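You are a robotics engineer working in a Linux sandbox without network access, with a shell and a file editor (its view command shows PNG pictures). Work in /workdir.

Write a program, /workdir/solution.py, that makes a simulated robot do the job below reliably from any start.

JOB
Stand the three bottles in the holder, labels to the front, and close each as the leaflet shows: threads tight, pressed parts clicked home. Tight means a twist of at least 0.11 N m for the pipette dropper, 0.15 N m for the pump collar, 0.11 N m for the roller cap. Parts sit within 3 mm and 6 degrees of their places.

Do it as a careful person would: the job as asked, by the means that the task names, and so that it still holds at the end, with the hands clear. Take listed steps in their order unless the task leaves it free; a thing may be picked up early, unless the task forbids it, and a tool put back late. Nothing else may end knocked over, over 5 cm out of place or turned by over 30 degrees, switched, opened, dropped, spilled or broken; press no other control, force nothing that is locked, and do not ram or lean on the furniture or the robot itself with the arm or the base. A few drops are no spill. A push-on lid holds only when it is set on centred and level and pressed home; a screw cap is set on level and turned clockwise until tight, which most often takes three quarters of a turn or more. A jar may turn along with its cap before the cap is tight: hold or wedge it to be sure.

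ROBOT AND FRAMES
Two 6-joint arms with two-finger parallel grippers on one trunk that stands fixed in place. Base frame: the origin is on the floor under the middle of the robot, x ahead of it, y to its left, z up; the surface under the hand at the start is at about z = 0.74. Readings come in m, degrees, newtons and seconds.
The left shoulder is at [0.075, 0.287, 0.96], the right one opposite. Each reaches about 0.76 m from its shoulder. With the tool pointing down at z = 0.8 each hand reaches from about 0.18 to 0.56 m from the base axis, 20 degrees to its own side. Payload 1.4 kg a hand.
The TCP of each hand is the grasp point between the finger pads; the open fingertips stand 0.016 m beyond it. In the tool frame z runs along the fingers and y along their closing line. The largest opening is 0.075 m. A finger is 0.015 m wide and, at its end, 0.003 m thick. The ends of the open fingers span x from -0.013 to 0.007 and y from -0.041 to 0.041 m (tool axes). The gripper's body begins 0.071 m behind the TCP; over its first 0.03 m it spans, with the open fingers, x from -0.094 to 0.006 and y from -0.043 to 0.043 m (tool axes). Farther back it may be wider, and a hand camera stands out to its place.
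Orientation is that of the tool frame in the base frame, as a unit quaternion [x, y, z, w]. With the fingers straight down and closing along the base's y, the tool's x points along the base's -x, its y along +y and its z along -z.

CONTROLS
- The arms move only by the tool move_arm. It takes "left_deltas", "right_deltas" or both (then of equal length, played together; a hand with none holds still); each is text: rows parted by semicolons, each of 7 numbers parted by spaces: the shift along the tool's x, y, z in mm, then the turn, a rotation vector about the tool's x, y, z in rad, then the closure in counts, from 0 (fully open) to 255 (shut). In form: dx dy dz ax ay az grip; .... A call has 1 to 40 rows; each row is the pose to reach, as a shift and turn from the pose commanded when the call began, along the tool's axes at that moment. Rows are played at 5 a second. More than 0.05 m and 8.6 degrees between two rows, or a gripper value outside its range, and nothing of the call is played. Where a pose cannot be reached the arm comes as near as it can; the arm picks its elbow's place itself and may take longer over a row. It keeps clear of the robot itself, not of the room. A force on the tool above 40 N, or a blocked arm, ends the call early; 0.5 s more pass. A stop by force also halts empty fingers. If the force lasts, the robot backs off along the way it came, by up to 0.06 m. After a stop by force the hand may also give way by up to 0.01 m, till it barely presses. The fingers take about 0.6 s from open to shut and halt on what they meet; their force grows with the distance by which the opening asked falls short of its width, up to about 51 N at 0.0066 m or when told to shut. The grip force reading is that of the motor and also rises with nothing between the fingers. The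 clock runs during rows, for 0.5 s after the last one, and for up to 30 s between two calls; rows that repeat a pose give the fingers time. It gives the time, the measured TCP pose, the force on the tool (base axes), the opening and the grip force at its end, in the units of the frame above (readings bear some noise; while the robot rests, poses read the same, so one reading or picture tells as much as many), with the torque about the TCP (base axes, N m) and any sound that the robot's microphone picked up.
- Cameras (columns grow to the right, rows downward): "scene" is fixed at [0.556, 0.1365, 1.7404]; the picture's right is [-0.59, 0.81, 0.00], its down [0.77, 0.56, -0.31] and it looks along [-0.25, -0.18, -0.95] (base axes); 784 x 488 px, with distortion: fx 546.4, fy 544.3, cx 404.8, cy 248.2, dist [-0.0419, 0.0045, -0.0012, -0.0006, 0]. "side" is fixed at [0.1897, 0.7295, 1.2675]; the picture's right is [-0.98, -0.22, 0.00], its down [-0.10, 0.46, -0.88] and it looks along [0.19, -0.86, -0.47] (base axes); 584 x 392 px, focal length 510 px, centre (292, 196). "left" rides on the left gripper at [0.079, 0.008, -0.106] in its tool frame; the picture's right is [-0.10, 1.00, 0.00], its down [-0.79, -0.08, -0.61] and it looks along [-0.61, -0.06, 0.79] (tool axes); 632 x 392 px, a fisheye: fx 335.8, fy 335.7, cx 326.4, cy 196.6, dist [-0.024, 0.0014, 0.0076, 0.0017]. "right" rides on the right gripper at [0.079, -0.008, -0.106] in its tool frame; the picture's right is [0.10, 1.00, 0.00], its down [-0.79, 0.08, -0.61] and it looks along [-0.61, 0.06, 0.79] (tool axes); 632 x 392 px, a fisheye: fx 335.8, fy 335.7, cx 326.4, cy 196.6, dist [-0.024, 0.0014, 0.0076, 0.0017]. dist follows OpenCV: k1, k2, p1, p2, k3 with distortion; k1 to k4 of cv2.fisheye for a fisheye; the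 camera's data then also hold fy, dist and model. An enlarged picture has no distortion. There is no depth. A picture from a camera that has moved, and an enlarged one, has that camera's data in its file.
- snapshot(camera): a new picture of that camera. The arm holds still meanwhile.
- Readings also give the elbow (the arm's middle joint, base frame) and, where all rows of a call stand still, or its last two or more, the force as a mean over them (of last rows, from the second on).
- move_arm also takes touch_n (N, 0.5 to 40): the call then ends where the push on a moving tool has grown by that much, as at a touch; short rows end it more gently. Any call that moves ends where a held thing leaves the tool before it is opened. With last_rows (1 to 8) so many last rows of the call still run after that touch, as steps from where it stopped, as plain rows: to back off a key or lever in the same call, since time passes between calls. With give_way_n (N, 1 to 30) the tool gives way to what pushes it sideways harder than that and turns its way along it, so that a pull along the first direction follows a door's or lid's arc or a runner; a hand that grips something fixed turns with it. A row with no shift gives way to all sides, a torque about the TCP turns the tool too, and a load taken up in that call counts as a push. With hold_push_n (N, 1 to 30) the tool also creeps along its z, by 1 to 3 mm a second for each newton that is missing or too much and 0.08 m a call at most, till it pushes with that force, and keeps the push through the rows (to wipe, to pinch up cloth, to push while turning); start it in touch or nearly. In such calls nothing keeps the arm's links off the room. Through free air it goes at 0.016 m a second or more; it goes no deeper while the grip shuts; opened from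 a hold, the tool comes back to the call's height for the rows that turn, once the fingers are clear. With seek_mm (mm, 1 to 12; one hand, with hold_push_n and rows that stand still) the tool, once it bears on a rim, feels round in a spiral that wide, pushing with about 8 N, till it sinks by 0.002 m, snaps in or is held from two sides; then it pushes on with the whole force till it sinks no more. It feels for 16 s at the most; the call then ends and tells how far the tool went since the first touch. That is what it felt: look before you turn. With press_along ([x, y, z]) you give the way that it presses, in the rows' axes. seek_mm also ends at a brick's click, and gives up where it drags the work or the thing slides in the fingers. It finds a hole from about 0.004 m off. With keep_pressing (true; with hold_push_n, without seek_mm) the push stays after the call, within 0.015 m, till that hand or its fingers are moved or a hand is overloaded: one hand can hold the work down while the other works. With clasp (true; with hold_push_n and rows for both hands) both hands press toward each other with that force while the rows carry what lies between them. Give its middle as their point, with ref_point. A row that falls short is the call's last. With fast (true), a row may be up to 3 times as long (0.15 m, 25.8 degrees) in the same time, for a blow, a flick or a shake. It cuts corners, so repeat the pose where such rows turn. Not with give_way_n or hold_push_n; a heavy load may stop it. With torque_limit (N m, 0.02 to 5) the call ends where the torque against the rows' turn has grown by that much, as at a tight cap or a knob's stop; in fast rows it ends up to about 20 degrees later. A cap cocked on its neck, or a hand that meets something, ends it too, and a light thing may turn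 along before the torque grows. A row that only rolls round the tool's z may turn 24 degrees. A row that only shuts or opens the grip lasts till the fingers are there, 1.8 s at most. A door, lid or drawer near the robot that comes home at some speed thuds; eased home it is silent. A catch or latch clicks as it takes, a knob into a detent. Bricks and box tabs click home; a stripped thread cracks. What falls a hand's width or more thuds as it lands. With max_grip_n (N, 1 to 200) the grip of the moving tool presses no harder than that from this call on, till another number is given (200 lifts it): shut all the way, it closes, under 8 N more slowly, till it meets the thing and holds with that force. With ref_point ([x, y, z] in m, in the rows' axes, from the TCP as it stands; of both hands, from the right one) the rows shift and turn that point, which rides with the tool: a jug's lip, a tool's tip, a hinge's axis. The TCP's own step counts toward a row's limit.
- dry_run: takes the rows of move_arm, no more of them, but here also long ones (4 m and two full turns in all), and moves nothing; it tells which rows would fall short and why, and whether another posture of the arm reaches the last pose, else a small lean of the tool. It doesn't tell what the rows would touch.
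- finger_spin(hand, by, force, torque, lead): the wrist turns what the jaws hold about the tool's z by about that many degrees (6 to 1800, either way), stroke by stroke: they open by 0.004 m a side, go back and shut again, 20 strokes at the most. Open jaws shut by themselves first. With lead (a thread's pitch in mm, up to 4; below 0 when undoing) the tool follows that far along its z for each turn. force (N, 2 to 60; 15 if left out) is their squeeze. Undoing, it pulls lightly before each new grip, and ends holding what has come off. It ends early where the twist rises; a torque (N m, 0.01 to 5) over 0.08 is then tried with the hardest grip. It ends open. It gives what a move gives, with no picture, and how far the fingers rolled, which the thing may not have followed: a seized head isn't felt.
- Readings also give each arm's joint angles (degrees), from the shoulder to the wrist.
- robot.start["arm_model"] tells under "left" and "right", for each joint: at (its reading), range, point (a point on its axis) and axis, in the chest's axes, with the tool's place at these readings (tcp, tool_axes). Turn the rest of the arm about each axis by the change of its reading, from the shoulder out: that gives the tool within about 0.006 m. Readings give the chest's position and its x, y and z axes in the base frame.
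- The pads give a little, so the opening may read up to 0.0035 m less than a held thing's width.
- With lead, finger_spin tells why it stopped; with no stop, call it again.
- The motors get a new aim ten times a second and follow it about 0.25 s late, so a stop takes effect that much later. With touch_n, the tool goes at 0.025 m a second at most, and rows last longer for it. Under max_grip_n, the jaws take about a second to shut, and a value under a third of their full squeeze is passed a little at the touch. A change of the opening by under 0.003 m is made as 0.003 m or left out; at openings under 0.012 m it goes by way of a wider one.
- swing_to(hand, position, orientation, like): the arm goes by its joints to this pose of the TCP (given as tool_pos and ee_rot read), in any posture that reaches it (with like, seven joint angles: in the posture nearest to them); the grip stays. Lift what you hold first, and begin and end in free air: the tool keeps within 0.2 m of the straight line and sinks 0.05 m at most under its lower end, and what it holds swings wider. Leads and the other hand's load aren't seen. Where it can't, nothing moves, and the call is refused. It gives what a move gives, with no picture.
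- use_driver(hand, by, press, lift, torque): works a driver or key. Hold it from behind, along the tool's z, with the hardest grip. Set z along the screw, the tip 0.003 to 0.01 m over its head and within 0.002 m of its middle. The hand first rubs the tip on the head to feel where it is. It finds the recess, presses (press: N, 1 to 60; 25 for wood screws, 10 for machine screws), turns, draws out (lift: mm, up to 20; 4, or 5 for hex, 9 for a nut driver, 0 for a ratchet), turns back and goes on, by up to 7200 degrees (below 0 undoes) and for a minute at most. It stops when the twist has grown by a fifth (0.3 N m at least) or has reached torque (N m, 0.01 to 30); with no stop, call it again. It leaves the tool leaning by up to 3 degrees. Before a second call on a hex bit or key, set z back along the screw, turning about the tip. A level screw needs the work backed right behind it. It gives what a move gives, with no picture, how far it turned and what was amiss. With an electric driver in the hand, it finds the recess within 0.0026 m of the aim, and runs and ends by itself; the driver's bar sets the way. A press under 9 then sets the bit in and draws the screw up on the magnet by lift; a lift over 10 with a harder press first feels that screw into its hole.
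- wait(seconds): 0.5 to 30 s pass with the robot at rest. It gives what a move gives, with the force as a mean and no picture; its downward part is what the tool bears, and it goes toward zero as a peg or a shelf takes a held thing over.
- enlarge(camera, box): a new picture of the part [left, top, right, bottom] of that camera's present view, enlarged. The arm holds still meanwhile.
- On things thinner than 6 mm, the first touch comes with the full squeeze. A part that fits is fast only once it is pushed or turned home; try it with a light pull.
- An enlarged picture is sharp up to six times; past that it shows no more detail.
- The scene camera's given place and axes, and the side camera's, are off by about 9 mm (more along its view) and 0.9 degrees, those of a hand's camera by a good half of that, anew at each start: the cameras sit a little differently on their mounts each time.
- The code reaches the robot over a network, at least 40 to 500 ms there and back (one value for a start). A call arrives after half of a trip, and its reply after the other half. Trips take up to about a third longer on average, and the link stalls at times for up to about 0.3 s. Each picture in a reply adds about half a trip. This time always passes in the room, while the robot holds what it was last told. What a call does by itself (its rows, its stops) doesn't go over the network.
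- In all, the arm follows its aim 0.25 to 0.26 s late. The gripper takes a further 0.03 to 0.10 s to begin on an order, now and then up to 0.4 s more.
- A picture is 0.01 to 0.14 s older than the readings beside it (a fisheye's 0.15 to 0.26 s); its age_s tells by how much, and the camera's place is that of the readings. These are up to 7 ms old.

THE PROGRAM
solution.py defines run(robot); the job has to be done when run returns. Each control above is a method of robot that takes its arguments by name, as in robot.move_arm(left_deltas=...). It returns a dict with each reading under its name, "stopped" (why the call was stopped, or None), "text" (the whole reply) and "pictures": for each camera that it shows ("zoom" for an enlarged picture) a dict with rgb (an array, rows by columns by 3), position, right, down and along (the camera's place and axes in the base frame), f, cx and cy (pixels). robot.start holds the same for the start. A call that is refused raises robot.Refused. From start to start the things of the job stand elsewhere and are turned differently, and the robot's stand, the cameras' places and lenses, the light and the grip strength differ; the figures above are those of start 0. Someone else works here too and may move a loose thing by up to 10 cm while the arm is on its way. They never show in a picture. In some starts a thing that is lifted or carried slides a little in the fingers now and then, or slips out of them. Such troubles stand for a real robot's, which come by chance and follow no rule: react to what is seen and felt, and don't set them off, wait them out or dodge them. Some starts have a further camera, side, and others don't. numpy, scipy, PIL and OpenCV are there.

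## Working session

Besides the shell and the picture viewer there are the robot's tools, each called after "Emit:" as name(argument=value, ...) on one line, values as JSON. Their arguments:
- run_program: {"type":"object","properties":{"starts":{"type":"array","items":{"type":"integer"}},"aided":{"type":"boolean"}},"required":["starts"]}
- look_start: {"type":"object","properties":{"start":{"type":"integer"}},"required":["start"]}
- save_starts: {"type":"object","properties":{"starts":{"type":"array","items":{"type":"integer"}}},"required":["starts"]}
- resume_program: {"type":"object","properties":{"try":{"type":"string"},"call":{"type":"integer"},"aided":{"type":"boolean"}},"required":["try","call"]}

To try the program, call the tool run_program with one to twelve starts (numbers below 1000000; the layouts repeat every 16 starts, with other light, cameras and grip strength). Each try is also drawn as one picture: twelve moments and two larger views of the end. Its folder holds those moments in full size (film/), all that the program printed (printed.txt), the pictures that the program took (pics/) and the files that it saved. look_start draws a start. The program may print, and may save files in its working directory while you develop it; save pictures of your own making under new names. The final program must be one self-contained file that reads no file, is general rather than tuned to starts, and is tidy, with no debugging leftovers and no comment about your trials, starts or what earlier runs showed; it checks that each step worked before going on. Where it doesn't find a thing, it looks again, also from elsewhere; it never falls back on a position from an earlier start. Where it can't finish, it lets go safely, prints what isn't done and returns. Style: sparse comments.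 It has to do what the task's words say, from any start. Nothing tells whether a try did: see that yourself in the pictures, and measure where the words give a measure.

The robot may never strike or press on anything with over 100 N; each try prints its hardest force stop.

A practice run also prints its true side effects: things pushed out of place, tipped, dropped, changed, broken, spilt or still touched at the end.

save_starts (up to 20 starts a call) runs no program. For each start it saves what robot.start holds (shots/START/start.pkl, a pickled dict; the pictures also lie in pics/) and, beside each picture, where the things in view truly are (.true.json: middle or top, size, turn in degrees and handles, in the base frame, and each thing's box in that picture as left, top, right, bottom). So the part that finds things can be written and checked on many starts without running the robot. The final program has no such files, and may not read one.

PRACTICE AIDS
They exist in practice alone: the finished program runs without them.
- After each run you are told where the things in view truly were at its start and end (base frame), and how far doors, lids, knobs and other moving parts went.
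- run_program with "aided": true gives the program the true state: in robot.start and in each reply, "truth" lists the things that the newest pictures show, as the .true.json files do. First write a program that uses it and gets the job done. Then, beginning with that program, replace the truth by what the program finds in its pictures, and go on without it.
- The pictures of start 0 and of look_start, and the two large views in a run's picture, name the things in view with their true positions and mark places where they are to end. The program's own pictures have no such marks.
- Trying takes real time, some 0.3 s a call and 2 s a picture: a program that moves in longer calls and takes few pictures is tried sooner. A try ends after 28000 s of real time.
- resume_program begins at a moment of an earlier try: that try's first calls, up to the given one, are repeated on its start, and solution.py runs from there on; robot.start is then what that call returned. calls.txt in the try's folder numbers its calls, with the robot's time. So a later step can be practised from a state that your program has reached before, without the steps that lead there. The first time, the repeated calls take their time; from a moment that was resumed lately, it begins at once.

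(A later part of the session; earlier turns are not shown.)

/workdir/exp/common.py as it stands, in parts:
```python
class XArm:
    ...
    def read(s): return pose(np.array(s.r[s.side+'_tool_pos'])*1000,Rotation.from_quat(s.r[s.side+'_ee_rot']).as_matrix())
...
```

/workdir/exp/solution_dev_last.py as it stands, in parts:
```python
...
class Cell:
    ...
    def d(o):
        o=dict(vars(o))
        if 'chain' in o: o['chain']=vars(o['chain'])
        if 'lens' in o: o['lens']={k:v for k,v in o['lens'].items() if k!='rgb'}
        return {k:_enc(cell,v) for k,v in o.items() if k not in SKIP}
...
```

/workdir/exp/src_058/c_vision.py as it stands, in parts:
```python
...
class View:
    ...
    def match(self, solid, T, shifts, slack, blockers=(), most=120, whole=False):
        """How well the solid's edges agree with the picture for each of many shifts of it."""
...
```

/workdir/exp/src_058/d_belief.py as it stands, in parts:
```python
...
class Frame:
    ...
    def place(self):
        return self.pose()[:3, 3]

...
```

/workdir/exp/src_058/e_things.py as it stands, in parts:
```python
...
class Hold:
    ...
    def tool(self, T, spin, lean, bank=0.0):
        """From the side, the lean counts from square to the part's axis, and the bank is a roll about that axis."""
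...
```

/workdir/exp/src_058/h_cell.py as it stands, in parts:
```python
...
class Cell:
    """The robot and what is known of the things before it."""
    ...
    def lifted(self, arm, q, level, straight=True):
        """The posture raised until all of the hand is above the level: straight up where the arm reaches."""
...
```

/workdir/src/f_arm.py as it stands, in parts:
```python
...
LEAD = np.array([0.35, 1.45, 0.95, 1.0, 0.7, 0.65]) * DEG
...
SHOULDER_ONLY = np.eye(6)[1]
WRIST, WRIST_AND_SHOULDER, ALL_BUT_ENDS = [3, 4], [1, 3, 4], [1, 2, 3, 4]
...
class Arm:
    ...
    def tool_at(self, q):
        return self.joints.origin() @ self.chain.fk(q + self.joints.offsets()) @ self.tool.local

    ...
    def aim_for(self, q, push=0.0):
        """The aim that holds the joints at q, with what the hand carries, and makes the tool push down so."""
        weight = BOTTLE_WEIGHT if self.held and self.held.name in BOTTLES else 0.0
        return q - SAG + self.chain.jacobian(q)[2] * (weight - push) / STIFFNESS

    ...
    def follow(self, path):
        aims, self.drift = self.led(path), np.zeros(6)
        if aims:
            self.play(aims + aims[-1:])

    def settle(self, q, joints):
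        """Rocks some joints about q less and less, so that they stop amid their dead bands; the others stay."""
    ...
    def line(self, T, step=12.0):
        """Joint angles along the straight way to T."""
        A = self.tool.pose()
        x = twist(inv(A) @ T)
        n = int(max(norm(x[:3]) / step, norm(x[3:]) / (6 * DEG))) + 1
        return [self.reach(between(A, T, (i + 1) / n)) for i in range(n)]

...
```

View /workdir/v/a.jpg

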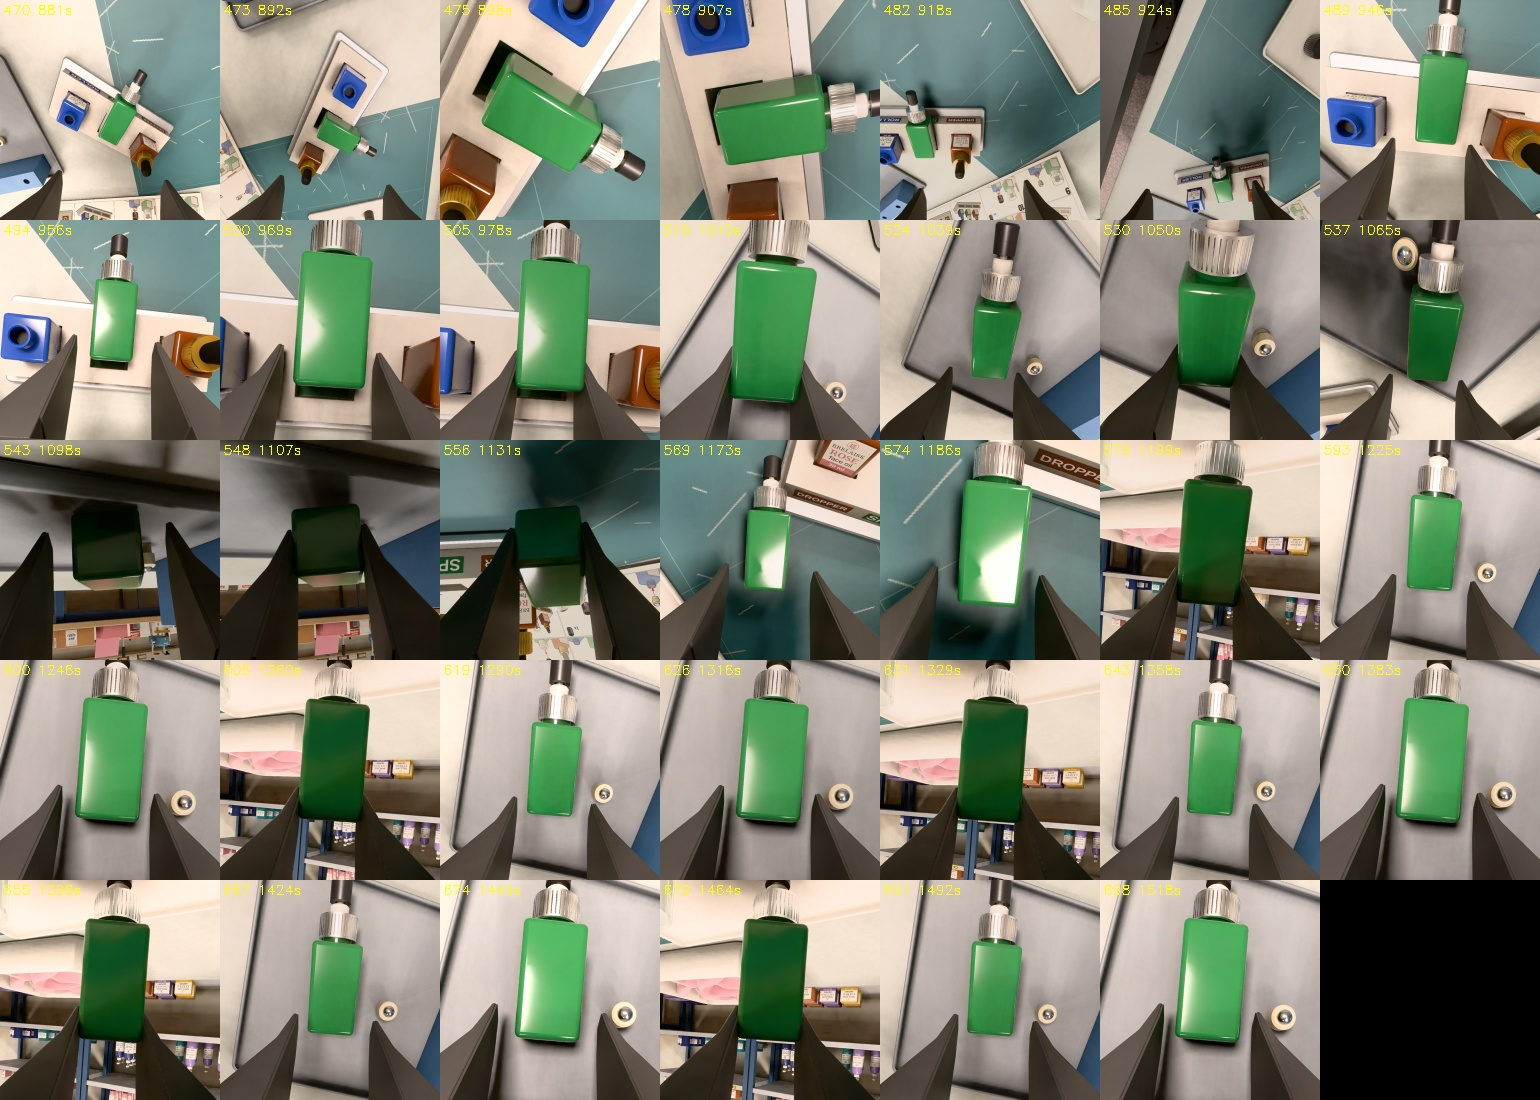

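```bash
cd /workdir && sed -n 75,170p src/e_things.py | grep -v "#D$"; sed -n 1,94p src/j_hands.py | grep -v "#D$"
```

```text
        return apply(T, [0, 0, self.height])

    def tool(self, T, spin, lean, bank=0.0):
        """From the side, the lean counts from square to the part's axis, and the bank is a roll about that axis."""
        heading = bearing(T[:3, 2 if self.side else 0]) + spin
        lean += self.side * np.cos(spin) * np.arcsin(np.clip(T[2, 2], -1, 1))
        tips = self.pad(T) - self.side * min(4, 0.2 * self.width) * UP
        tool = tool_pose(tips, heading, lean) @ pose([-np.clip(8 * lean, -3, 3), 0, -TIP])
        return turned(tool, bank * T[:3, 2], self.pad(T)) if bank else tool


HOLDS = {
    **{name: [Hold(48, 34, 35, 3.5, ways=4), Hold(68, neck, 35, 1.6, cost=6.0),
              Hold(52, 34, 35, 2.5, True), Hold(14, 34, 35, 2.5, True, 8.0)]
       for name, neck in (("brown bottle", 18), ("green bottle", 20), ("blue bottle", 16))},
    "wiper": [Hold(9.4, 17, 35, 0.8), Hold(12, 17, 30, 1.2, True)],
    "dropper": [Hold(58, 25.4, 24, 2.0), Hold(62, 25.4, 30, 2.0, True), Hold(84, 15, 25, 1.5, True, 5.0)],
    "pump": [Hold(6.5, 13, 25), Hold(2.5, 20, 25, 1.5, True)],
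    "collar": [Hold(4.5, 26, 26, 1.8), Hold(8, 26, 26, 2.0, True)],
    "button": [Hold(4, 14, 35), Hold(9, 14, 30, 1.2, True)],
    "cover": [Hold(26, 33, 30, 3.0), Hold(35, 33, 25, 2.5, True)],
    "ball": [Hold(10, 15, 35, 1.0), Hold(14, 15, 30, 1.2, True)],
    "cap": [Hold(14, 24, 24, 3.5), Hold(21, 24, 26, 2.0, True)],
}


class Thing(Frame):
    def __init__(self, belief, name):
        super().__init__(belief, belief.room, np.eye(4), np.zeros((6, 6)))
        self.name, self.setbacks, self.moves = name, [], 0
        self.forget_label()
        self.skin, self.hull = self.solid.skin(), self.solid.hull()
        self.size = Size(belief, {"holder": 0.002, "rack": 0.01}.get(name, 0.02 if "tray" in name else 0.005))
        self.middle, self.radius = bounds(self.solid)
        self.span = 2.1 * self.radius + 28
        self.known = self.just_set = self.fastened = self.home = self.missed = False
        self.last_seen, self.glimpses = None, []

    def forget_label(self):
        self.faces = {0, 1, 2, 3} if self.name in BOTTLES else {0}

    @property
    def solid(self):
        return LABELLED[self.name] if self.name in BOTTLES and len(self.faces) == 1 else SHAPES[self.name]

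    def centre(self):
        return apply(self.pose(), self.middle)

    def top(self):
        return apply(self.pose(), self.hull)[:, 2].max()

    def bottom(self):
        return apply(self.pose(), self.hull)[:, 2].min()

    def points(self):
        return apply(self.pose(), self.skin)

    def holds(self):
        return [hold for hold in HOLDS[self.name] if hold.side != stands(self.pose())]

    def loose(self):
        return self.known and self.parent is self.belief.room and self.name not in FIXTURES

    def doubt_size(self, camera, share):
        """Allows that it is bigger and farther away, or smaller and nearer, than the camera has made it out to be."""
        way = np.zeros(len(self.belief.cov))
        way[self.at][:3], way[self.size.at] = -(inv(self.pose()) @ camera.pose())[:3, 3], 1
        self.belief.cov += share ** 2 * np.outer(way, way)

    def lose(self):
        self.known = self.home = False
        self.missed, self.last_seen, self.glimpses = True, np.r_[self.centre()[:2], TABLE], []
        self.forget_label()
        self.put(self.belief.room, self.pose(), np.zeros((6, 6)))


class Seat:
    """Where a part goes on its base. The heights count from the seated part: at which it rests unfastened, first
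    meets the base, is surely caught by it and is clear of it. Lip is the height on the part of the edge that
    meets, and play is how far off it may come down."""

    def __init__(self, base, place, rest, entry, caught, clear, lip, play, keyed=False):
        self.base, self.local, self.keyed = base, pose(place), keyed
        self.rest, self.entry, self.caught, self.clear, self.lip, self.play = rest, entry, caught, clear, lip, play

    def pose(self, rise=0.0, turn=0.0):
        return self.base.pose() @ self.local @ pose([0, 0, rise], rot_z(turn))

    def mouth(self):
        return apply(self.pose(self.entry), [0, 0, self.lip])

    def offset(self, part):
        """Where the part's lip is, seen from where it is to be."""
        return apply(inv(self.pose()) @ part.pose(), [0, 0, self.lip]) - [0, 0, self.lip]

    def has(self, part):
# ---------------------------------------------------------------- handling

def check(cell, arm, part, span=1.0, *others):
    """Looks at a part that has to be there."""
    if not cell.look(arm, part.centre(), span * part.span, *others, part)[-1]:
        if part is not arm.held:
            part.lose()
        raise Failed("the %s isn't where it should be" % part.name)


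def close_in(cell, grasp, slack=2.3):
    """Brings the open fingers round the part."""
    arm, part, hold = grasp.arm, grasp.part, grasp.hold
    seen = True
    for attempt in range(14):
        pad, leeway = apply(inv(grasp.tool()), grasp.pad()), 1 + 0.07 * attempt
        miss = apply(inv(arm.tool.pose()), grasp.pad()) - pad
        level = abs((apply(arm.tool.pose(), pad) - grasp.pad())[2]) < hold.play * leeway
        there = level and np.abs(miss[:2]).max() < slack * leeway
        if there and seen:
            return
        if not there:
            if norm(miss) > 8:
                arm.follow(arm.line(grasp.tool(), 10))
                if (arm.tool.place() - grasp.tool()[:3, 3])[2] > 9 + 3 * (attempt == 0):
                    raise Failed("the fingers come down on something beside the %s" % part.name)
            arm.settle(arm.nudged(pad, grasp.pad(), WRIST_AND_SHOULDER), WRIST if level else WRIST_AND_SHOULDER)
        seen = there or norm(miss) > 8
        if seen:
            check(cell, arm, part)
    raise Failed("the fingers don't get round the %s" % grasp.part.name)


def grip(grasp):
    arm, hold = grasp.arm, grasp.hold
    aim = arm.aim_for(arm.q)
    for _ in range(3):
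        before, rows = arm.width, 2 + max(1, int((arm.width - hold.width) / 5))
        arm.play([aim] * rows, [0] * rows, max_grip_n=hold.squeeze)
        if arm.width < hold.width + 0.5 or arm.width > before - 1:
            break
    if not hold.width - 4.5 < arm.width < grasp.width() + 2.5:
        raise Failed("the fingers missed the %s" % grasp.part.name)


def let_go(arm, opening):
    arm.play([arm.aim_for(arm.q)] * 3, [arm.opening, opening, opening])


def roomy(room, T, opening):
    """The tool's pose, shifted level by as little as gives the hand some room."""
    poses = [shifted(T, [x, y, 0]) for x in range(-12, 13, 6) for y in range(-12, 13, 6)]
    return max(poses, key=lambda P: min(9, room.clearance(P, opening)[0]) - 0.1 * norm(P - T))


def reach_for(cell, grasp):
    """Takes the hand over the part, as wide open as there is room for, and goes down once it is in line."""
    arm, part, room = grasp.arm, grasp.part, cell.room(grasp.part)
    play, opening = max((min(room.clearance(grasp.tool(), grasp.width() + extra)[0] + 2, extra / 2),
                         grasp.width() + extra) for extra in (9, 13, 19, 25))

    def hover():
        return cell.lifted(arm, arm.reach(grasp.tool()), part.top() + 14)

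    cell.make_way(arm)
    cell.travel(arm, arm.reach(roomy(room, arm.tool_at(hover()), opening)), opening)
    for attempt in range(5):
        check(cell, arm, part, 1.5, *[part.parent] * (part.parent is cell.seats[part.name].base))
        goal = arm.tool_at(hover())[:3, 3]
        miss = norm((arm.tool.place() - goal)[:2])
        if miss < max(1.5, play - 3) + attempt / 2:
            break
        if miss > 4:
            arm.follow(arm.steps(arm.q, hover(), 8))
        if play < 8 or miss <= 4:
            arm.settle(arm.nudged(np.zeros(3), goal, WRIST_AND_SHOULDER), WRIST)
    close_in(cell, grasp)


def take_hold(cell, grasp):
    arm, part, height = grasp.arm, grasp.part, grasp.hold.height + 3 * (not grasp.hold.side)
    part.setbacks.append(grasp)
    reach_for(cell, grasp)
    grip(grasp)
    part.setbacks.clear()
    part.attach(arm.tool)
    arm.grasp = grasp
    if grasp.hold.side:
        part.rename_axes((bearing(np.cos(grasp.spin) * part.local[1, :3]) - np.pi / 2) * UP)
        part.forget_label()
    part.loosen(about(np.eye(4), [0, 0, height], doubt(1.0, 0.5, 2 + 1.5 * grasp.hold.side, 2)))
```

```bash
cd /workdir && grep -n "dbg" src/j_hands.py | sed -n 1,30p | cut -c1-220; sed -n '/cover/,$p' runs/057_start172/log.txt | grep -n "cover\|swung\|line\|miss\|landed" | sed -n 1,40p | cut -c1-220
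```

```text
19:        dbg(' close in', miss, (apply(arm.tool.pose(), pad) - grasp.pad())[2], 'seen' * bool(seen))  #D
41:        dbg(' gripped', arm.width, 'from', before, 'rows', rows, 'force', arm.squeeze)  #D
73:        dbg(' hover', arm.tool.place() - goal, 'opening', opening, 'play', play)  #D
131:    dbg(' come over', seat.offset(part))  #D
154:        dbg(' line up', landing(arm, seat)[:2], 'aim', aim[:2], 'gap', seat.offset(part)[2] - seat.entry, 'tilt', rotvec(inv(seat.pose(0, turn)) @ part.pose()) / DEG, TRUTH(part.name), TRUTH(seat.base.name))  #D
175:    dbg(' swung in', seat.offset(arm.held), 'entry', seat.entry, arm.force, 'lag', (arm.aim - arm.q) / DEG)  #D
204:    dbg(' turn', turns[costs.argmin()] / DEG, 'cost', costs.min(), 'rise', rises[costs.argmin()])  #D
227:            dbg(' rubbed', seat.offset(part))  #D
229:        dbg(' seen', seat.offset(part), TRUTH(part.name), TRUTH(seat.base.name))  #D
242:        dbg(' resting', landed[:2], 'expected', expected[:2], 'size %.2f%%' % (100 * part.size.share))  #D
256:        dbg(' sink', seat.offset(part), arm.force)  #D
262:    dbg(' down', seat.offset(part), arm.force, TRUTH(part.name), TRUTH(seat.base.name))  #D
282:            dbg(' press', force, arm.force, arm.tool.place() - arm.tool_at(goal)[:3, 3], cell.clicked)  #D
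284:    dbg(' pressed', seat.offset(arm.held))  #D
314:    dbg(' left', part.name, part.local[:3, 3], rotvec(part.local) / DEG, TRUTH(part.name))  #D
341:    dbg(' put down', part.bottom() - floor, arm.force, TRUTH(part.name))  #D
358:    dbg('  turn %.0f' % (rotvec(arm.tool.pose() @ inv(start))[2] / DEG), 'dz %.1f' % (arm.tool.place()[2] - start[2, 3]), arm.force, arm.torque, arm.width, TRUTH(part.name))  #D
394:        dbg(' height', seat.offset(part), TRUTH(part.name))  #D
1:[33] LOOK left [482.49 321.62 739.99] ['white tray', 'brown bottle', 'green bottle', 'blue bottle', 'cap', 'cover']
10:[34]  guesses (0,) [('cap', 0.86, [495.0, 221.0], 0), ('green bottle', 0.8, [540.0, 307.0], 0), ('green bottle', 0.8, [540.0, 307.0], 0), ('blue bottle', 0.7, [614.0, 310.0], 0), ('brown bottle', 0.68, [610.0, 223.0],
31:[39]  rivals [('cover', 0.85, 0)]
32:[39]   fit cover  sup 0.75 weak 0.52 n 303 surprise 0.9 [ 0.45  0.07 -0.89 -0.09 -1.08 -0.01] size 0.0%
33:[39]  FOUND cover [469.76 306.16 767.44] [-0.02  0.    1.  ] <cover [463 314 744 791] y-88 t0>
66:[55]  line up [1.91 2.5 ] aim [0. 0.] gap 14.076 tilt [-0.52 -1.91  0.28] <brown  [442  76 789 864] y-11 t2> <holder [499  60 740 776] y-11 t0>
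71:[57]  line up [-0.67  1.63] aim [0. 0.] gap 14.029 tilt [-0.91 -1.43  0.34] <brown  [440  75 789 864] y-11 t2> <holder [499  60 740 776] y-11 t0>
76:[59]  line up [ 1.13 -0.06] aim [0. 0.] gap 14.125 tilt [-1.12 -1.85  0.29] <brown  [441  73 789 865] y-11 t2> <holder [499  60 740 776] y-11 t0>
81:[61]  line up [ 0.85 -0.  ] aim [0. 0.] gap 14.208 tilt [-1.2  -1.8   0.33] <brown  [441  73 789 865] y-11 t2> <holder [499  60 740 776] y-11 t0>
82:[62]  swung in [-1.84  1.24 13.7 ] entry 22.000 [-5.1  4.5  0.8] lag [ 0.01  1.08 -0.24  0.11  0.02  0.06]
122:[87]  line up [ 1.  -1.6] aim [0. 0.] gap 12.016 tilt [-0.06 -1.1  -0.07] <green  [504  60 787 862] y-12 t2> <holder [499  60 740 776] y-11 t0>
127:[89]  line up [-0.52 -0.03] aim [0. 0.] gap 12.067 tilt [ 0.35 -0.87 -0.02] <green  [503  61 787 862] y-12 t1> <holder [499  60 740 776] y-11 t0>
128:[90]  swung in [-2.06 -0.31 18.9 ] entry 22.000 [-0.3  0.7  1. ] lag [ 0.07  1.72 -0.39 -0.1   0.03  0.  ]
203:[137]  line up [ 0.95 -0.5 ] aim [0. 0.] gap 11.707 tilt [ 0.28 -1.6  -0.15] <blue b [566  49 787 862] y-12 t2> <holder [499  60 740 776] y-11 t0>
208:[139]  line up [0.49 0.16] aim [0. 0.] gap 11.559 tilt [ 0.35 -1.43 -0.09] <blue b [566  50 787 862] y-12 t2> <holder [499  60 740 776] y-11 t0>
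209:[140]  swung in [-0.46  0.23 19.89] entry 22.000 [-4.1  3.2  2.3] lag [ 0.08  1.69 -0.36 -0.42 -0.09  0.03]
264:[170]  line up [-3.36  1.49] aim [0. 0.] gap 11.907 tilt [-0.05 -0.98  0.06] <wiper [434  80 840 853] y-53 t1> <brown  [436  77 754 828] y-11 t0>
269:[172]  line up [-1.46  0.03] aim [0. 0.] gap 10.530 tilt [-0.78 -1.08 -0.19] <wiper [436  78 838 852] y-53 t2> <brown  [436  77 754 828] y-11 t0>
274:[174]  line up [-0.44 -0.07] aim [0. 0.] gap 9.106 tilt [-0.95 -1.24 -0.34] <wiper [436  78 837 851] y-53 t2> <brown  [436  77 754 828] y-11 t0>
275:[175]  swung in [-1.25 -0.23  6.59] entry 7.800 [-0.5 -0.3  5.6] lag [-0.07  2.17 -0.34  0.06 -0.02 -0.01]
287:[180]  line up [-2.05  1.59] aim [0.6 0.4] gap 17.702 tilt [-0.13 -2.18  0.09] <wiper [436  81 845 859] y-53 t2> <brown  [436  77 754 828] y-11 t0>
292:[182]  line up [0.07 1.85] aim [0.6 0.4] gap 18.091 tilt [-0.61 -2.55 -0.14] <wiper [438  81 846 860] y-53 t3> <brown  [436  77 754 828] y-11 t0>
297:[184]  line up [1.25 0.91] aim [0.6 0.4] gap 18.303 tilt [-0.95 -2.58 -0.24] <wiper [440  80 846 860] y-53 t3> <brown  [436  77 754 828] y-11 t0>
298:[185]  swung in [0.17 1.55 5.97] entry 7.800 [-6.4 -5.5  2.2] lag [-0.08  2.04 -0.26  0.11 -0.05  0.08]
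361:[219]  line up [-3.29 -0.48] aim [0. 0.] gap 10.659 tilt [ 0.13 -0.63  0.39] <droppe [434  76 843 943] y-175 t1> <brown  [436  76 754 828] y-11 t0>
366:[221]  line up [-1.47  0.48] aim [0. 0.] gap 12.104 tilt [ 0.05 -0.81  0.17] <droppe [436  77 845 944] y-175 t1> <brown  [436  76 754 828] y-11 t0>
371:[223]  line up [ 0.34 -0.48] aim [0. 0.] gap 13.923 tilt [-0.1  -0.9  -0.31] <droppe [438  77 847 946] y-175 t1> <brown  [436  76 754 828] y-11 t0>
372:[224]  swung in [-0.53 -2.53 58.68] entry 67.700 [-3.  -3.4  3.2] lag [ 0.04  1.35 -0.25  0.06  0.02  0.07]
480:[292]  line up [-2.45  1.58] aim [0. 0.] gap 10.463 tilt [-0.6  -0.34  0.26] <pump [497  65 838 917] y-51 t1> <green  [499  64 754 828] y-12 t0>
485:[294]  line up [-1.89  0.43] aim [0. 0.] gap 11.033 tilt [-0.56 -0.01  0.08] <pump [498  64 839 918] y-52 t0> <green  [499  64 754 828] y-12 t0>
490:[296]  line up [-0.06  0.17] aim [0. 0.] gap 12.440 tilt [-0.87  0.33 -0.16] <pump [499  64 840 919] y-52 t1> <green  [499  64 754 828] y-12 t0>
491:[297]  swung in [-1.4  -1.22 51.88] entry 58 [-5.5 -4.2 -0.4] lag [ 0.03  1.77 -0.39  0.06 -0.15 -0.06]
536:[321]  line up [-3.43  1.34] aim [0. 0.] gap 18.328 tilt [-0.22 -1.78  0.78] <collar [499  67 848 863] y-64 t2> <green  [499  63 754 828] y-11 t0>
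541:[324]  line up [-0.71  0.7 ] aim [0. 0.] gap 31.932 tilt [-0.89 -3.39  0.47] <collar [504  68 861 877] y-64 t4> <green  [499  63 754 828] y-11 t0>
546:[326]  line up [-0.1  -0.28] aim [0. 0.] gap 32.960 tilt [-1.2  -3.44  0.28] <collar [505  67 862 878] y-64 t4> <green  [499  63 754 828] y-11 t0>
547:[327]  swung in [-0.84 -0.53  6.74] entry 10.300 [-2.  -2.   3.4] lag [-0.03  1.87 -0.34  0.14 -0.09  0.03]
666:[401]  line up [-0.59  1.64] aim [0. 0.] gap 13.224 tilt [-0.44 -1.85 -0.5 ] <button [500  66 862 876] y-74 t2> <green  [499  64 754 828] y-14 t0>
671:[403]  line up [-0.94  0.8 ] aim [0. 0.] gap 15.946 tilt [-0.63 -1.84 -0.59] <button [501  65 864 879] y-74 t2> <green  [499  64 754 828] y-14 t0>
676:[405]  line up [0.53 1.42] aim [0. 0.] gap 16.655 tilt [-0.81 -2.27 -0.71] <button [502  66 865 880] y-75 t2> <green  [499  64 754 828] y-14 t0>
681:[407]  line up [-0.28 -0.56] aim [0. 0.] gap 17.271 tilt [-1.2  -1.97 -0.9 ] <button [501  64 866 880] y-75 t2> <green  [499  64 754 828] y-14 t0>
```

```bash
cd /workdir && grep -v "#D$" src/h_cell.py | sed -n 1,160p
```

```text
# ---------------------------------------------------------------- the cell

class Cell:
    """The robot and what is known of the things before it."""

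    def __init__(self, robot):
        self.robot = robot
        self.belief = Belief()
        self.arms = [Arm(self, side, robot.start) for side in ("left", "right")]
        self.things = {name: Thing(self.belief, name) for name in SHAPES}
        self.seats = {name: seat_of(self.things, name) for name in HOLDS}
        self.holder = self.things["holder"]
        self.clicked = False

    def call(self, name, **arguments):
        try:
            reply = getattr(self.robot, name)(**arguments)
        except self.robot.Refused as refusal:
            raise Failed("%s was refused: %s" % (name, refusal))
        if reply.get("clock") is not None:
            for arm in self.arms:
                arm.note(reply)
        heard = reply["text"].partition("heard")[2]
        self.clicked |= "snap" in heard or "click" in heard
        return reply

    def forget_aims(self):
        for arm in self.arms:
            arm.aim = None

    def known(self):
        return [thing for thing in self.things.values() if thing.known]

    def trays(self):
        return [thing for thing in self.known() if "tray" in thing.name]

    def room(self, *without):
        return Room(self.things.values(), without)

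    def in_tray(self, point, margin=0.0):
        return any((np.abs(apply(inv(t.pose()), point)[:2]) < TRAY_HALF - margin).all() for t in self.trays())

    def spots(self, part, own):
        """Roomy places to put a part down at, in the trays and on the table between them, those near its seat first."""
        room, seat = self.room(*[part] * own), self.seats[part.name].pose()[:3, 3]
        others = cKDTree(room.points[:, :2])
        spots = [np.r_[part.centre()[:2], part.bottom()]] if own and part.loose() else []
        grids = [(apply(tray.pose(), [[x, y, 0] for x in range(-48, 49, 16) for y in range(-72, 73, 16)]), 42, 3)
                 for tray in self.trays()]
        table = np.array([[x, y, TABLE] for x in range(280, 660, 15) for y in range(-540, 541, 15)])
        table = [p for p in table[others.query(table[:, :2])[0] > 30] if room.within(p) > 20 and not self.in_tray(p)]
        for grid, ample, count in grids + [(np.array(table), 70, 5)] * bool(table):
            worth = np.minimum(others.query(grid[:, :2])[0], ample) - np.linalg.norm(grid - seat, axis=1) / 30
            for _ in range(count):
                spots += [grid[worth.argmax()]] * int(np.isfinite(worth.max()))
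                worth[np.linalg.norm(grid - spots[-1], axis=1) < ample + 3] = -np.inf
        return spots

    # Seeing

    def blockers(self, arm, *but):
        back = inv(arm.camera.pose())
        things = [(t.solid, back @ t.pose()) for t in self.known() if t not in but]
        return things + [(Fingers(arm.width, 0.6), inv(arm.camera.local))]

    def sight(self, view, arm, thing, slips=()):
        """A bottle is fitted in one piece with the closures that are home on it."""
        load = [t for t in self.known() if t.parent is thing and t.home and thing.home]
        solid = Union(thing.solid, *[(t.solid, t.local) for t in load]) if load else thing.solid
        return Sighting(view, arm.camera, thing, solid, self.blockers(arm, thing, *load), slips)

    def slide(self, arm, across=1.2, scale=1.0):
        """How the held part may have slid in the fingers, mostly down, and turned in them."""
        down = -arm.tool.pose()[2, :3] * [1, 0, 1]
        shift = np.diag([across, 0.3 * scale, across]) ** 2 + 16 * np.outer(down, down)
        in_hand = block_diag(shift, np.diag(np.array([2 * scale, 9, 2]) * scale * DEG) ** 2)
        return about(arm.held.local, np.array([0, 0, TIP - 3]), in_hand) + doubt(0, 0, 0, 7 * scale)

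    def slip(self, thing):
        """How a thing at rest may have moved unseen."""
        if thing.name in FIXTURES:
            return doubt(1, 0, 0, 0.5) if thing is self.holder else doubt(3, 0, 0, 1.5)
        if thing.loose():
            cov = doubt(4, 1.5, 5, 8)
        else:
            cov = doubt(0.4, 0, 0.4, 1) if thing.home else doubt(0.5, 2.5, 1.5, 1)
        return about(thing.pose(), thing.centre(), cov)

    def see(self, view, arm, thing, least=0.45):
        best = self.sight(view, arm, thing)
        if thing is arm.held:
            ways = [[(thing, self.slide(arm))]] + [[(thing, self.slide(arm, 7, 2))]] * (best.support < least)
        else:
            ways = [[(thing, self.slip(thing))] + [(arm.joints, Joints.JOLT)] * (not view.anchored)]
        for slips in ways:
            if best.support < least + 0.15 or best.surprise > 3.5:
                moved = self.sight(view, arm, thing, slips)
                if moved.beats(best, least) and (thing is not arm.held or moved.fit.weakest > 0.27):
                    best = moved
        if best.support >= least:
            best.learn()
            view.anchored |= thing.home and best.support > 0.6 and best.fit.weakest > 0.3 and best.fit.count > 60
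        return best.support >= least

    def look(self, arm, point, span, *things):
        view = arm.picture(point, span)
        return [self.see(view, arm, thing) for thing in things]

    def look_at_fingers(self, arm):
        if not arm.knows_fingers:
            view = arm.picture(apply(arm.tool.pose(), [0, 0, -15]), 200)
            sighting = Sighting(view, arm.camera, arm.tool, Fingers(arm.width))
            arm.knows_fingers = sighting.support > 0.6
            if arm.knows_fingers:
                sighting.learn()

    # Going about

    def hand_points(self, arm, q):
        T = arm.tool_at(q)
        held = [apply(T @ arm.held.local, arm.held.hull)] if arm.held else []
        return np.vstack([hand_corners(T, arm.opening).reshape(-1, 3), *held])

    def lifted(self, arm, q, level, straight=True):
        """The posture raised until all of the hand is above the level: straight up where the arm reaches."""
        rise = level - self.hand_points(arm, q)[:, 2].min()
        higher = arm.solve(raised(arm.tool_at(q), rise)) if straight and rise > 0 else None
        if higher is not None and arm.chain.room(higher) > 0:
            return higher
        for _ in range(60):
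            if self.hand_points(arm, q)[:, 2].min() >= level:
                break
            q = q - DEG * SHOULDER_ONLY
        return q

    def off_leaflet(self, arm, q, room):
        gap = room.leaflet_gap(self.hand_points(arm, q))
        nearer = arm.solve(shifted(arm.tool_at(q), [gap, 0, 0])) if gap < 0 else None
        return q if nearer is None or arm.chain.room(nearer) < 0 else nearer

    def travel(self, arm, goal, opening=None):
        """Goes up, across above all things, and down to the goal."""
        room = self.room()
        level = max([t.top() for t in self.known() if t is not arm.held] + [TABLE + 87]) + 14
        start, end = self.lifted(arm, arm.q, level), self.lifted(arm, goal, level)
        across = [self.off_leaflet(arm, self.lifted(arm, q, level - 2, False), room) for q in arm.steps(start, end, 34)]
        up, down = arm.steps(arm.q, start, 24), arm.steps(end, goal, 20)
        aims = arm.led(up + across + down + [goal])
        arm.play(aims, [arm.opening] * len(up) + [opening or arm.opening] * (len(aims) - len(up)))

    def park(self, arm):
        q = np.array([np.sign(arm.chain.base[1]) * 32, 0, 8, -98, 0, 0]) * DEG
        if np.abs(arm.q - q).max() > 4 * DEG:
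            self.travel(arm, q)

    def make_way(self, arm):
        self.park(self.arms[arm is self.arms[0]])
```

```bash
cd /workdir && cat > tools/miss.py <<'E'
import sys,glob,re,collections
import numpy as np
runs=sys.argv[1:]
S=collections.defaultdict(list); lifted=[]
for r in runs:
  for f in sorted(glob.glob('runs/%03d_start*/log.txt'%int(r))):
    name=None; seq=collections.defaultdict(list)
    for l in open(f):
        m=re.match(r'\[(\d+)\]  line up .* gap ([-\d.]+) tilt \[.*?\] <(\w+)[^>]*> <(\w+) *\w* \[ *(-?\d+) +(-?\d+) +(\d+) +(\d+)\] y-?\d+ t(\d+)>',l)
        if m:
            name,gap=m[3],float(m[2])
            if m[4] in('green','brown','blue') and (int(m[7])>756 or int(m[9])>4): lifted.append((f[5:-8],m[1],name,m[7],m[9]))
        m=re.match(r'\[(\d+)\]  swung in',l)
        if m and name: seq[name].append(round(gap))
    for k,v in seq.items(): S[k].append((f[5:-8],v))
for k,v in S.items():
    print(k,sorted(collections.Counter(len(x[1]) for x in v).items()))
for k in('cover','collar'):
    print(k,[(a.replace('_start','.'),b) for a,b in S[k] if len(b)>1]); print(' near',[len(b) for a,b in S[k] if b[0]<18])
print('lifted',lifted)
E
python3 tools/miss.py 44 45 46 47 48 49 50 52 54 56 57
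```

```text
brown [(1, 61), (2, 1)]
green [(1, 59), (2, 2), (3, 1)]
blue [(1, 60), (2, 2)]
wiper [(1, 51), (2, 8), (3, 2), (5, 1)]
droppe [(1, 62)]
pump [(1, 62)]
collar [(1, 62)]
button [(1, 59), (2, 3)]
cover [(1, 52), (2, 5), (4, 1), (5, 1), (8, 1)]
ball [(1, 53), (2, 4), (3, 3), (4, 1)]
cap [(1, 60), (2, 1)]
cover [('044.1001', [29, 30]), ('050.122', [29, 32]), ('050.129', [32, 29, 25, 31]), ('052.138', [29, 30, 28, 32, 30, 29, 26, 28]), ('052.142', [31, 32]), ('052.159', [30, 32, 28, 30, 31]), ('057.171', [28, 26]), ('057.172', [28, 28])]
 near [1, 1, 1, 1]
collar []
 near []
lifted []
```

```bash
cd /workdir && cat tools/mk.py; cat exp/m3.py | head -40; cat > exp/w3.py <<'E'
def run(robot):
    start = dict(robot.start)
    start['pictures'] = {s: robot.snapshot(camera=s)['pictures'][s] for s in ('left', 'right')}
    robot.start = start
    cell = Cell(robot)
    arm = cell.arms[0]
    arm.opening = 0
    def show(tag):
        r = robot.snapshot(camera='left')
        t = {x['name']: x for x in r['truth']}
        print(tag, np.round(arm.tool.place(), 1), *[(k[6:], np.round(np.array(t[k]['centre']) * 1000), t[k]['tilt']) for k in ('spray show bottle', 'spray cover') if k in t])
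    show('start')
    arm.aim = arm.aim_for(arm.q, 2) + SHOULDER_ONLY * LEAD[1]
    per_mm = SHOULDER_ONLY / 502
    VARIANT
E
sed 's/VARIANT/arm.follow(arm.line(arm.tool_at(arm.q - 31.5 * per_mm), 8)); show("lift")/' exp/w3.py > exp/w3a.py; python3 tools/mk.py exp/w3a.py
```

```text
import sys,glob,base64
sys.path.insert(0,'/workdir')
from tools.lib import *
# mk.py main.py [run tag]  -> dev solution.py (optionally resumed from a mark)
main=sys.argv[1];res=''
if len(sys.argv)>2:
    L=load(sys.argv[2]);st=[x for k,c,x in L if k=='start'][0];c,x=([(x['at'],(0,x['state'])) for k,c,x in L if k=='pic' and str(x['at'])==sys.argv[3]]+[(c,x) for k,c,x in L if k=='mark' and (x[0]==sys.argv[3] or str(c)==sys.argv[3])])[-1]
    res=base64.b64encode(pickle.dumps((c,st,x[1]))).decode();n=len(open(rd(sys.argv[2])+'/calls.txt').read().strip().split('\n'));last=max(c for k,c,x in L)
    print('resume',rd(sys.argv[2]),'call',n-last+c)
txt='\n\n'.join(open(f).read() for f in sorted(glob.glob('/workdir/src/*.py'))+['/workdir/exp/dev.py',main])+'\nRESUME=%r\n'%res
compile(txt,'solution.py','exec');open('/workdir/solution.py','w').write(txt)
class Enough(Exception): pass
_attempt=attempt
def attempt(cell,step,*a):
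    t=_attempt(cell,step,*a)
    if t:
        DBG['troubles']=DBG.get('troubles',0)+1;print('[%d]'%DBG['calls'],t)
        if DBG['troubles']>=MAXTROUBLE: raise Enough()
    return t
def run(robot):
    c=begin(robot);DBG['keep']=KEEP
    P={n:18 for n in(*BOTTLES,*CLOSURES) if ONLY is None or n in ONLY};tr={}
    todo=[('survey',lambda:attempt(c,survey))]*(not RESUME)+[('work',lambda:work(c,P,tr)),('inspect',lambda:attempt(c,inspect)),('work2',lambda:work(c,P,tr))]
    steps(c,*todo,('park',lambda:[c.park(a) for a in c.arms]))
    print('not home',[n for n in P if not c.things[n].home],'t=%.0f'%DBG.get('clock',0))
KEEP=True
ONLY=None
MAXTROUBLE=8
```

Emit:
resume_program(try="runs/059_start1040", call=402, aided=true)

```text
start 1040: the program ran to its end; ended at 752 s after 5 calls; force stops 0; side effects: spray cover is still touched; spray button does not stay where it was left; spray pump does not stay where it was left; spray collar does not stay where it was left; spray bottle does not stay where it was left; picture: runs/063_start1040/film.png
truly, at the start (base frame, m): capping holder middle [0.39, -0.1, 0.758], turned -134.0 degrees; dropper show bottle middle [0.471, 0.17, 0.781], turned -86.0 degrees; spray show bottle middle [0.395, 0.249, 0.781], turned -86.0 degrees; roller show bottle middle [0.47, 0.254, 0.781], turned -86.0 degrees; spray pump middle [0.442, -0.356, 0.789], turned -90.0 degrees; neck wiper middle [0.375, -0.271, 0.75], turned -91.0 degrees; pipette dropper middle [0.362, -0.264, 0.756], turned -162.0 degrees; pump collar middle [0.375, -0.37, 0.751], turned -90.0 degrees; spray button middle [0.302, -0.32, 0.751], turned -90.0 degrees; spray cover middle [0.328, 0.244, 0.767], turned -86.0 degrees; roller ball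 middle [0.375, -0.32, 0.755], turned -90.0 degrees; roller cap middle [0.356, 0.162, 0.759], turned -86.0 degrees; closure tray middle [0.37, -0.32, 0.774], turned -90.0 degrees; face cloth middle [0.546, 0.416, 0.758], its own corners [[0.644, 0.504, 0.756], [0.455, 0.505, 0.747], [0.446, 0.353, 0.747], [0.644, 0.326, 0.751]], 39% lying open; face cloth tray middle [0.545, 0.415, 0.76], turned -90.0 degrees; show bottle tray middle [0.403, 0.207, 0.745], turned -86.0 degrees
truly, at the end (base frame, m): capping holder middle [0.39, -0.1, 0.758], turned -134.0 degrees; dropper show bottle middle [0.437, -0.056, 0.791], turned -136.0 degrees; spray show bottle middle [0.397, -0.107, 0.817], turned -137.0 degrees; roller show bottle middle [0.348, -0.149, 0.791], turned -134.0 degrees; spray pump middle [0.396, -0.106, 0.836], turned -62.0 degrees; pipette dropper middle [0.437, -0.056, 0.815], turned 123.0 degrees; pump collar middle [0.395, -0.104, 0.853], turned -51.0 degrees; spray button middle [0.393, -0.103, 0.876], turned -16.0 degrees; spray cover middle [0.392, -0.1, 0.884], turned -81.0 degrees; roller ball middle [0.375, -0.32, 0.755], turned -90.0 degrees; roller cap middle [0.356, 0.162, 0.759], turned -86.0 degrees; closure tray middle [0.37, -0.32, 0.774], turned -90.0 degrees; show bottle leaflet middle [0.673, -0.16, 0.873], turned -98.0 degrees; show bottle tray middle [0.403, 0.207, 0.745], turned -86.0 degrees; night cream pot middle [0.44, -0.095, 0.551], turned -90.0 degrees; type holder middle [0.489, 0.085, 0.557], turned -90.0 degrees
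start [390.7 -88.9 873.6] ('show bottle', array([ 393., -103.,  791.]), 0) ('cover', array([ 391., -100.,  858.]), 2)
lift [390.7 -89.4 901. ] ('show bottle', array([ 396., -106.,  817.]), 4) ('cover', array([ 392., -100.,  884.]), 1)
```

```bash
cd /workdir && python3 - <<'E'
s=open('exp/w3.py').read()
open('exp/w3a.py','w').write(s.replace('VARIANT','''arm.follow(arm.line(arm.tool_at(arm.q - 11 * per_mm), 8)); show("lift")
    for i in range(2):
        arm.settle(arm.q, WRIST); show("settle")
    arm.follow(arm.line(arm.tool_at(arm.q - 20 * per_mm), 8)); show("lift")'''))
E
python3 tools/mk.py exp/w3a.py
```

```text
(no output)
```

Emit:
resume_program(try="runs/059_start1040", call=402, aided=true)

```text
start 1040: the program ran to its end; ended at 761 s after 11 calls; force stops 0; side effects: spray cover is still touched; picture: runs/064_start1040/film.png
truly, at the start (base frame, m): capping holder middle [0.39, -0.1, 0.758], turned -134.0 degrees; dropper show bottle middle [0.471, 0.17, 0.781], turned -86.0 degrees; spray show bottle middle [0.395, 0.249, 0.781], turned -86.0 degrees; roller show bottle middle [0.47, 0.254, 0.781], turned -86.0 degrees; spray pump middle [0.442, -0.356, 0.789], turned -90.0 degrees; neck wiper middle [0.375, -0.271, 0.75], turned -91.0 degrees; pipette dropper middle [0.362, -0.264, 0.756], turned -162.0 degrees; pump collar middle [0.375, -0.37, 0.751], turned -90.0 degrees; spray button middle [0.302, -0.32, 0.751], turned -90.0 degrees; spray cover middle [0.328, 0.244, 0.767], turned -86.0 degrees; roller ball middle [0.375, -0.32, 0.755], turned -90.0 degrees; roller cap middle [0.356, 0.162, 0.759], turned -86.0 degrees; closure tray middle [0.37, -0.32, 0.774], turned -90.0 degrees; face cloth middle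 [0.546, 0.416, 0.758], its own corners [[0.644, 0.504, 0.756], [0.455, 0.505, 0.747], [0.446, 0.353, 0.747], [0.644, 0.326, 0.751]], 39% lying open; face cloth tray middle [0.545, 0.415, 0.76], turned -90.0 degrees; show bottle tray middle [0.403, 0.207, 0.745], turned -86.0 degrees
truly, at the end (base frame, m): capping holder middle [0.39, -0.1, 0.758], turned -134.0 degrees; dropper show bottle middle [0.437, -0.056, 0.791], turned -136.0 degrees; spray show bottle middle [0.393, -0.104, 0.791], turned -133.0 degrees; roller show bottle middle [0.348, -0.149, 0.791], turned -134.0 degrees; spray pump middle [0.393, -0.104, 0.809], turned -58.0 degrees; pipette dropper middle [0.437, -0.056, 0.815], turned 123.0 degrees; pump collar middle [0.393, -0.104, 0.827], turned -48.0 degrees; spray button middle [0.393, -0.104, 0.85], turned -13.0 degrees; spray cover middle [0.393, -0.103, 0.88], turned -81.0 degrees; roller ball middle [0.375, -0.32, 0.755], turned -90.0 degrees; roller cap middle [0.356, 0.162, 0.759], turned -86.0 degrees; closure tray middle [0.37, -0.32, 0.774], turned -90.0 degrees; show bottle leaflet middle [0.673, -0.16, 0.873], turned -98.0 degrees; show bottle tray middle [0.403, 0.207, 0.745], turned -86.0 degrees; night cream pot middle [0.44, -0.095, 0.551], turned -90.0 degrees; type holder middle [0.489, 0.085, 0.557], turned -90.0 degrees
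start [390.7 -88.9 873.6] ('show bottle', array([ 393., -103.,  791.]), 0) ('cover', array([ 391., -100.,  858.]), 2)
lift [390.1 -89.2 878.9] ('show bottle', array([ 393., -103.,  795.]), 0) ('cover', array([ 391., -100.,  862.]), 1)
settle [389.7 -88.3 878.1] ('show bottle', array([ 392., -103.,  794.]), 1) ('cover', array([390., -99., 861.]), 2)
settle [390.9 -88.8 878.4] ('show bottle', array([ 393., -104.,  791.]), 0) ('cover', array([ 391., -100.,  862.]), 1)
lift [393.  -90.7 896.8] ('show bottle', array([ 393., -104.,  791.]), 0) ('cover', array([ 393., -102.,  880.]), 1)
```

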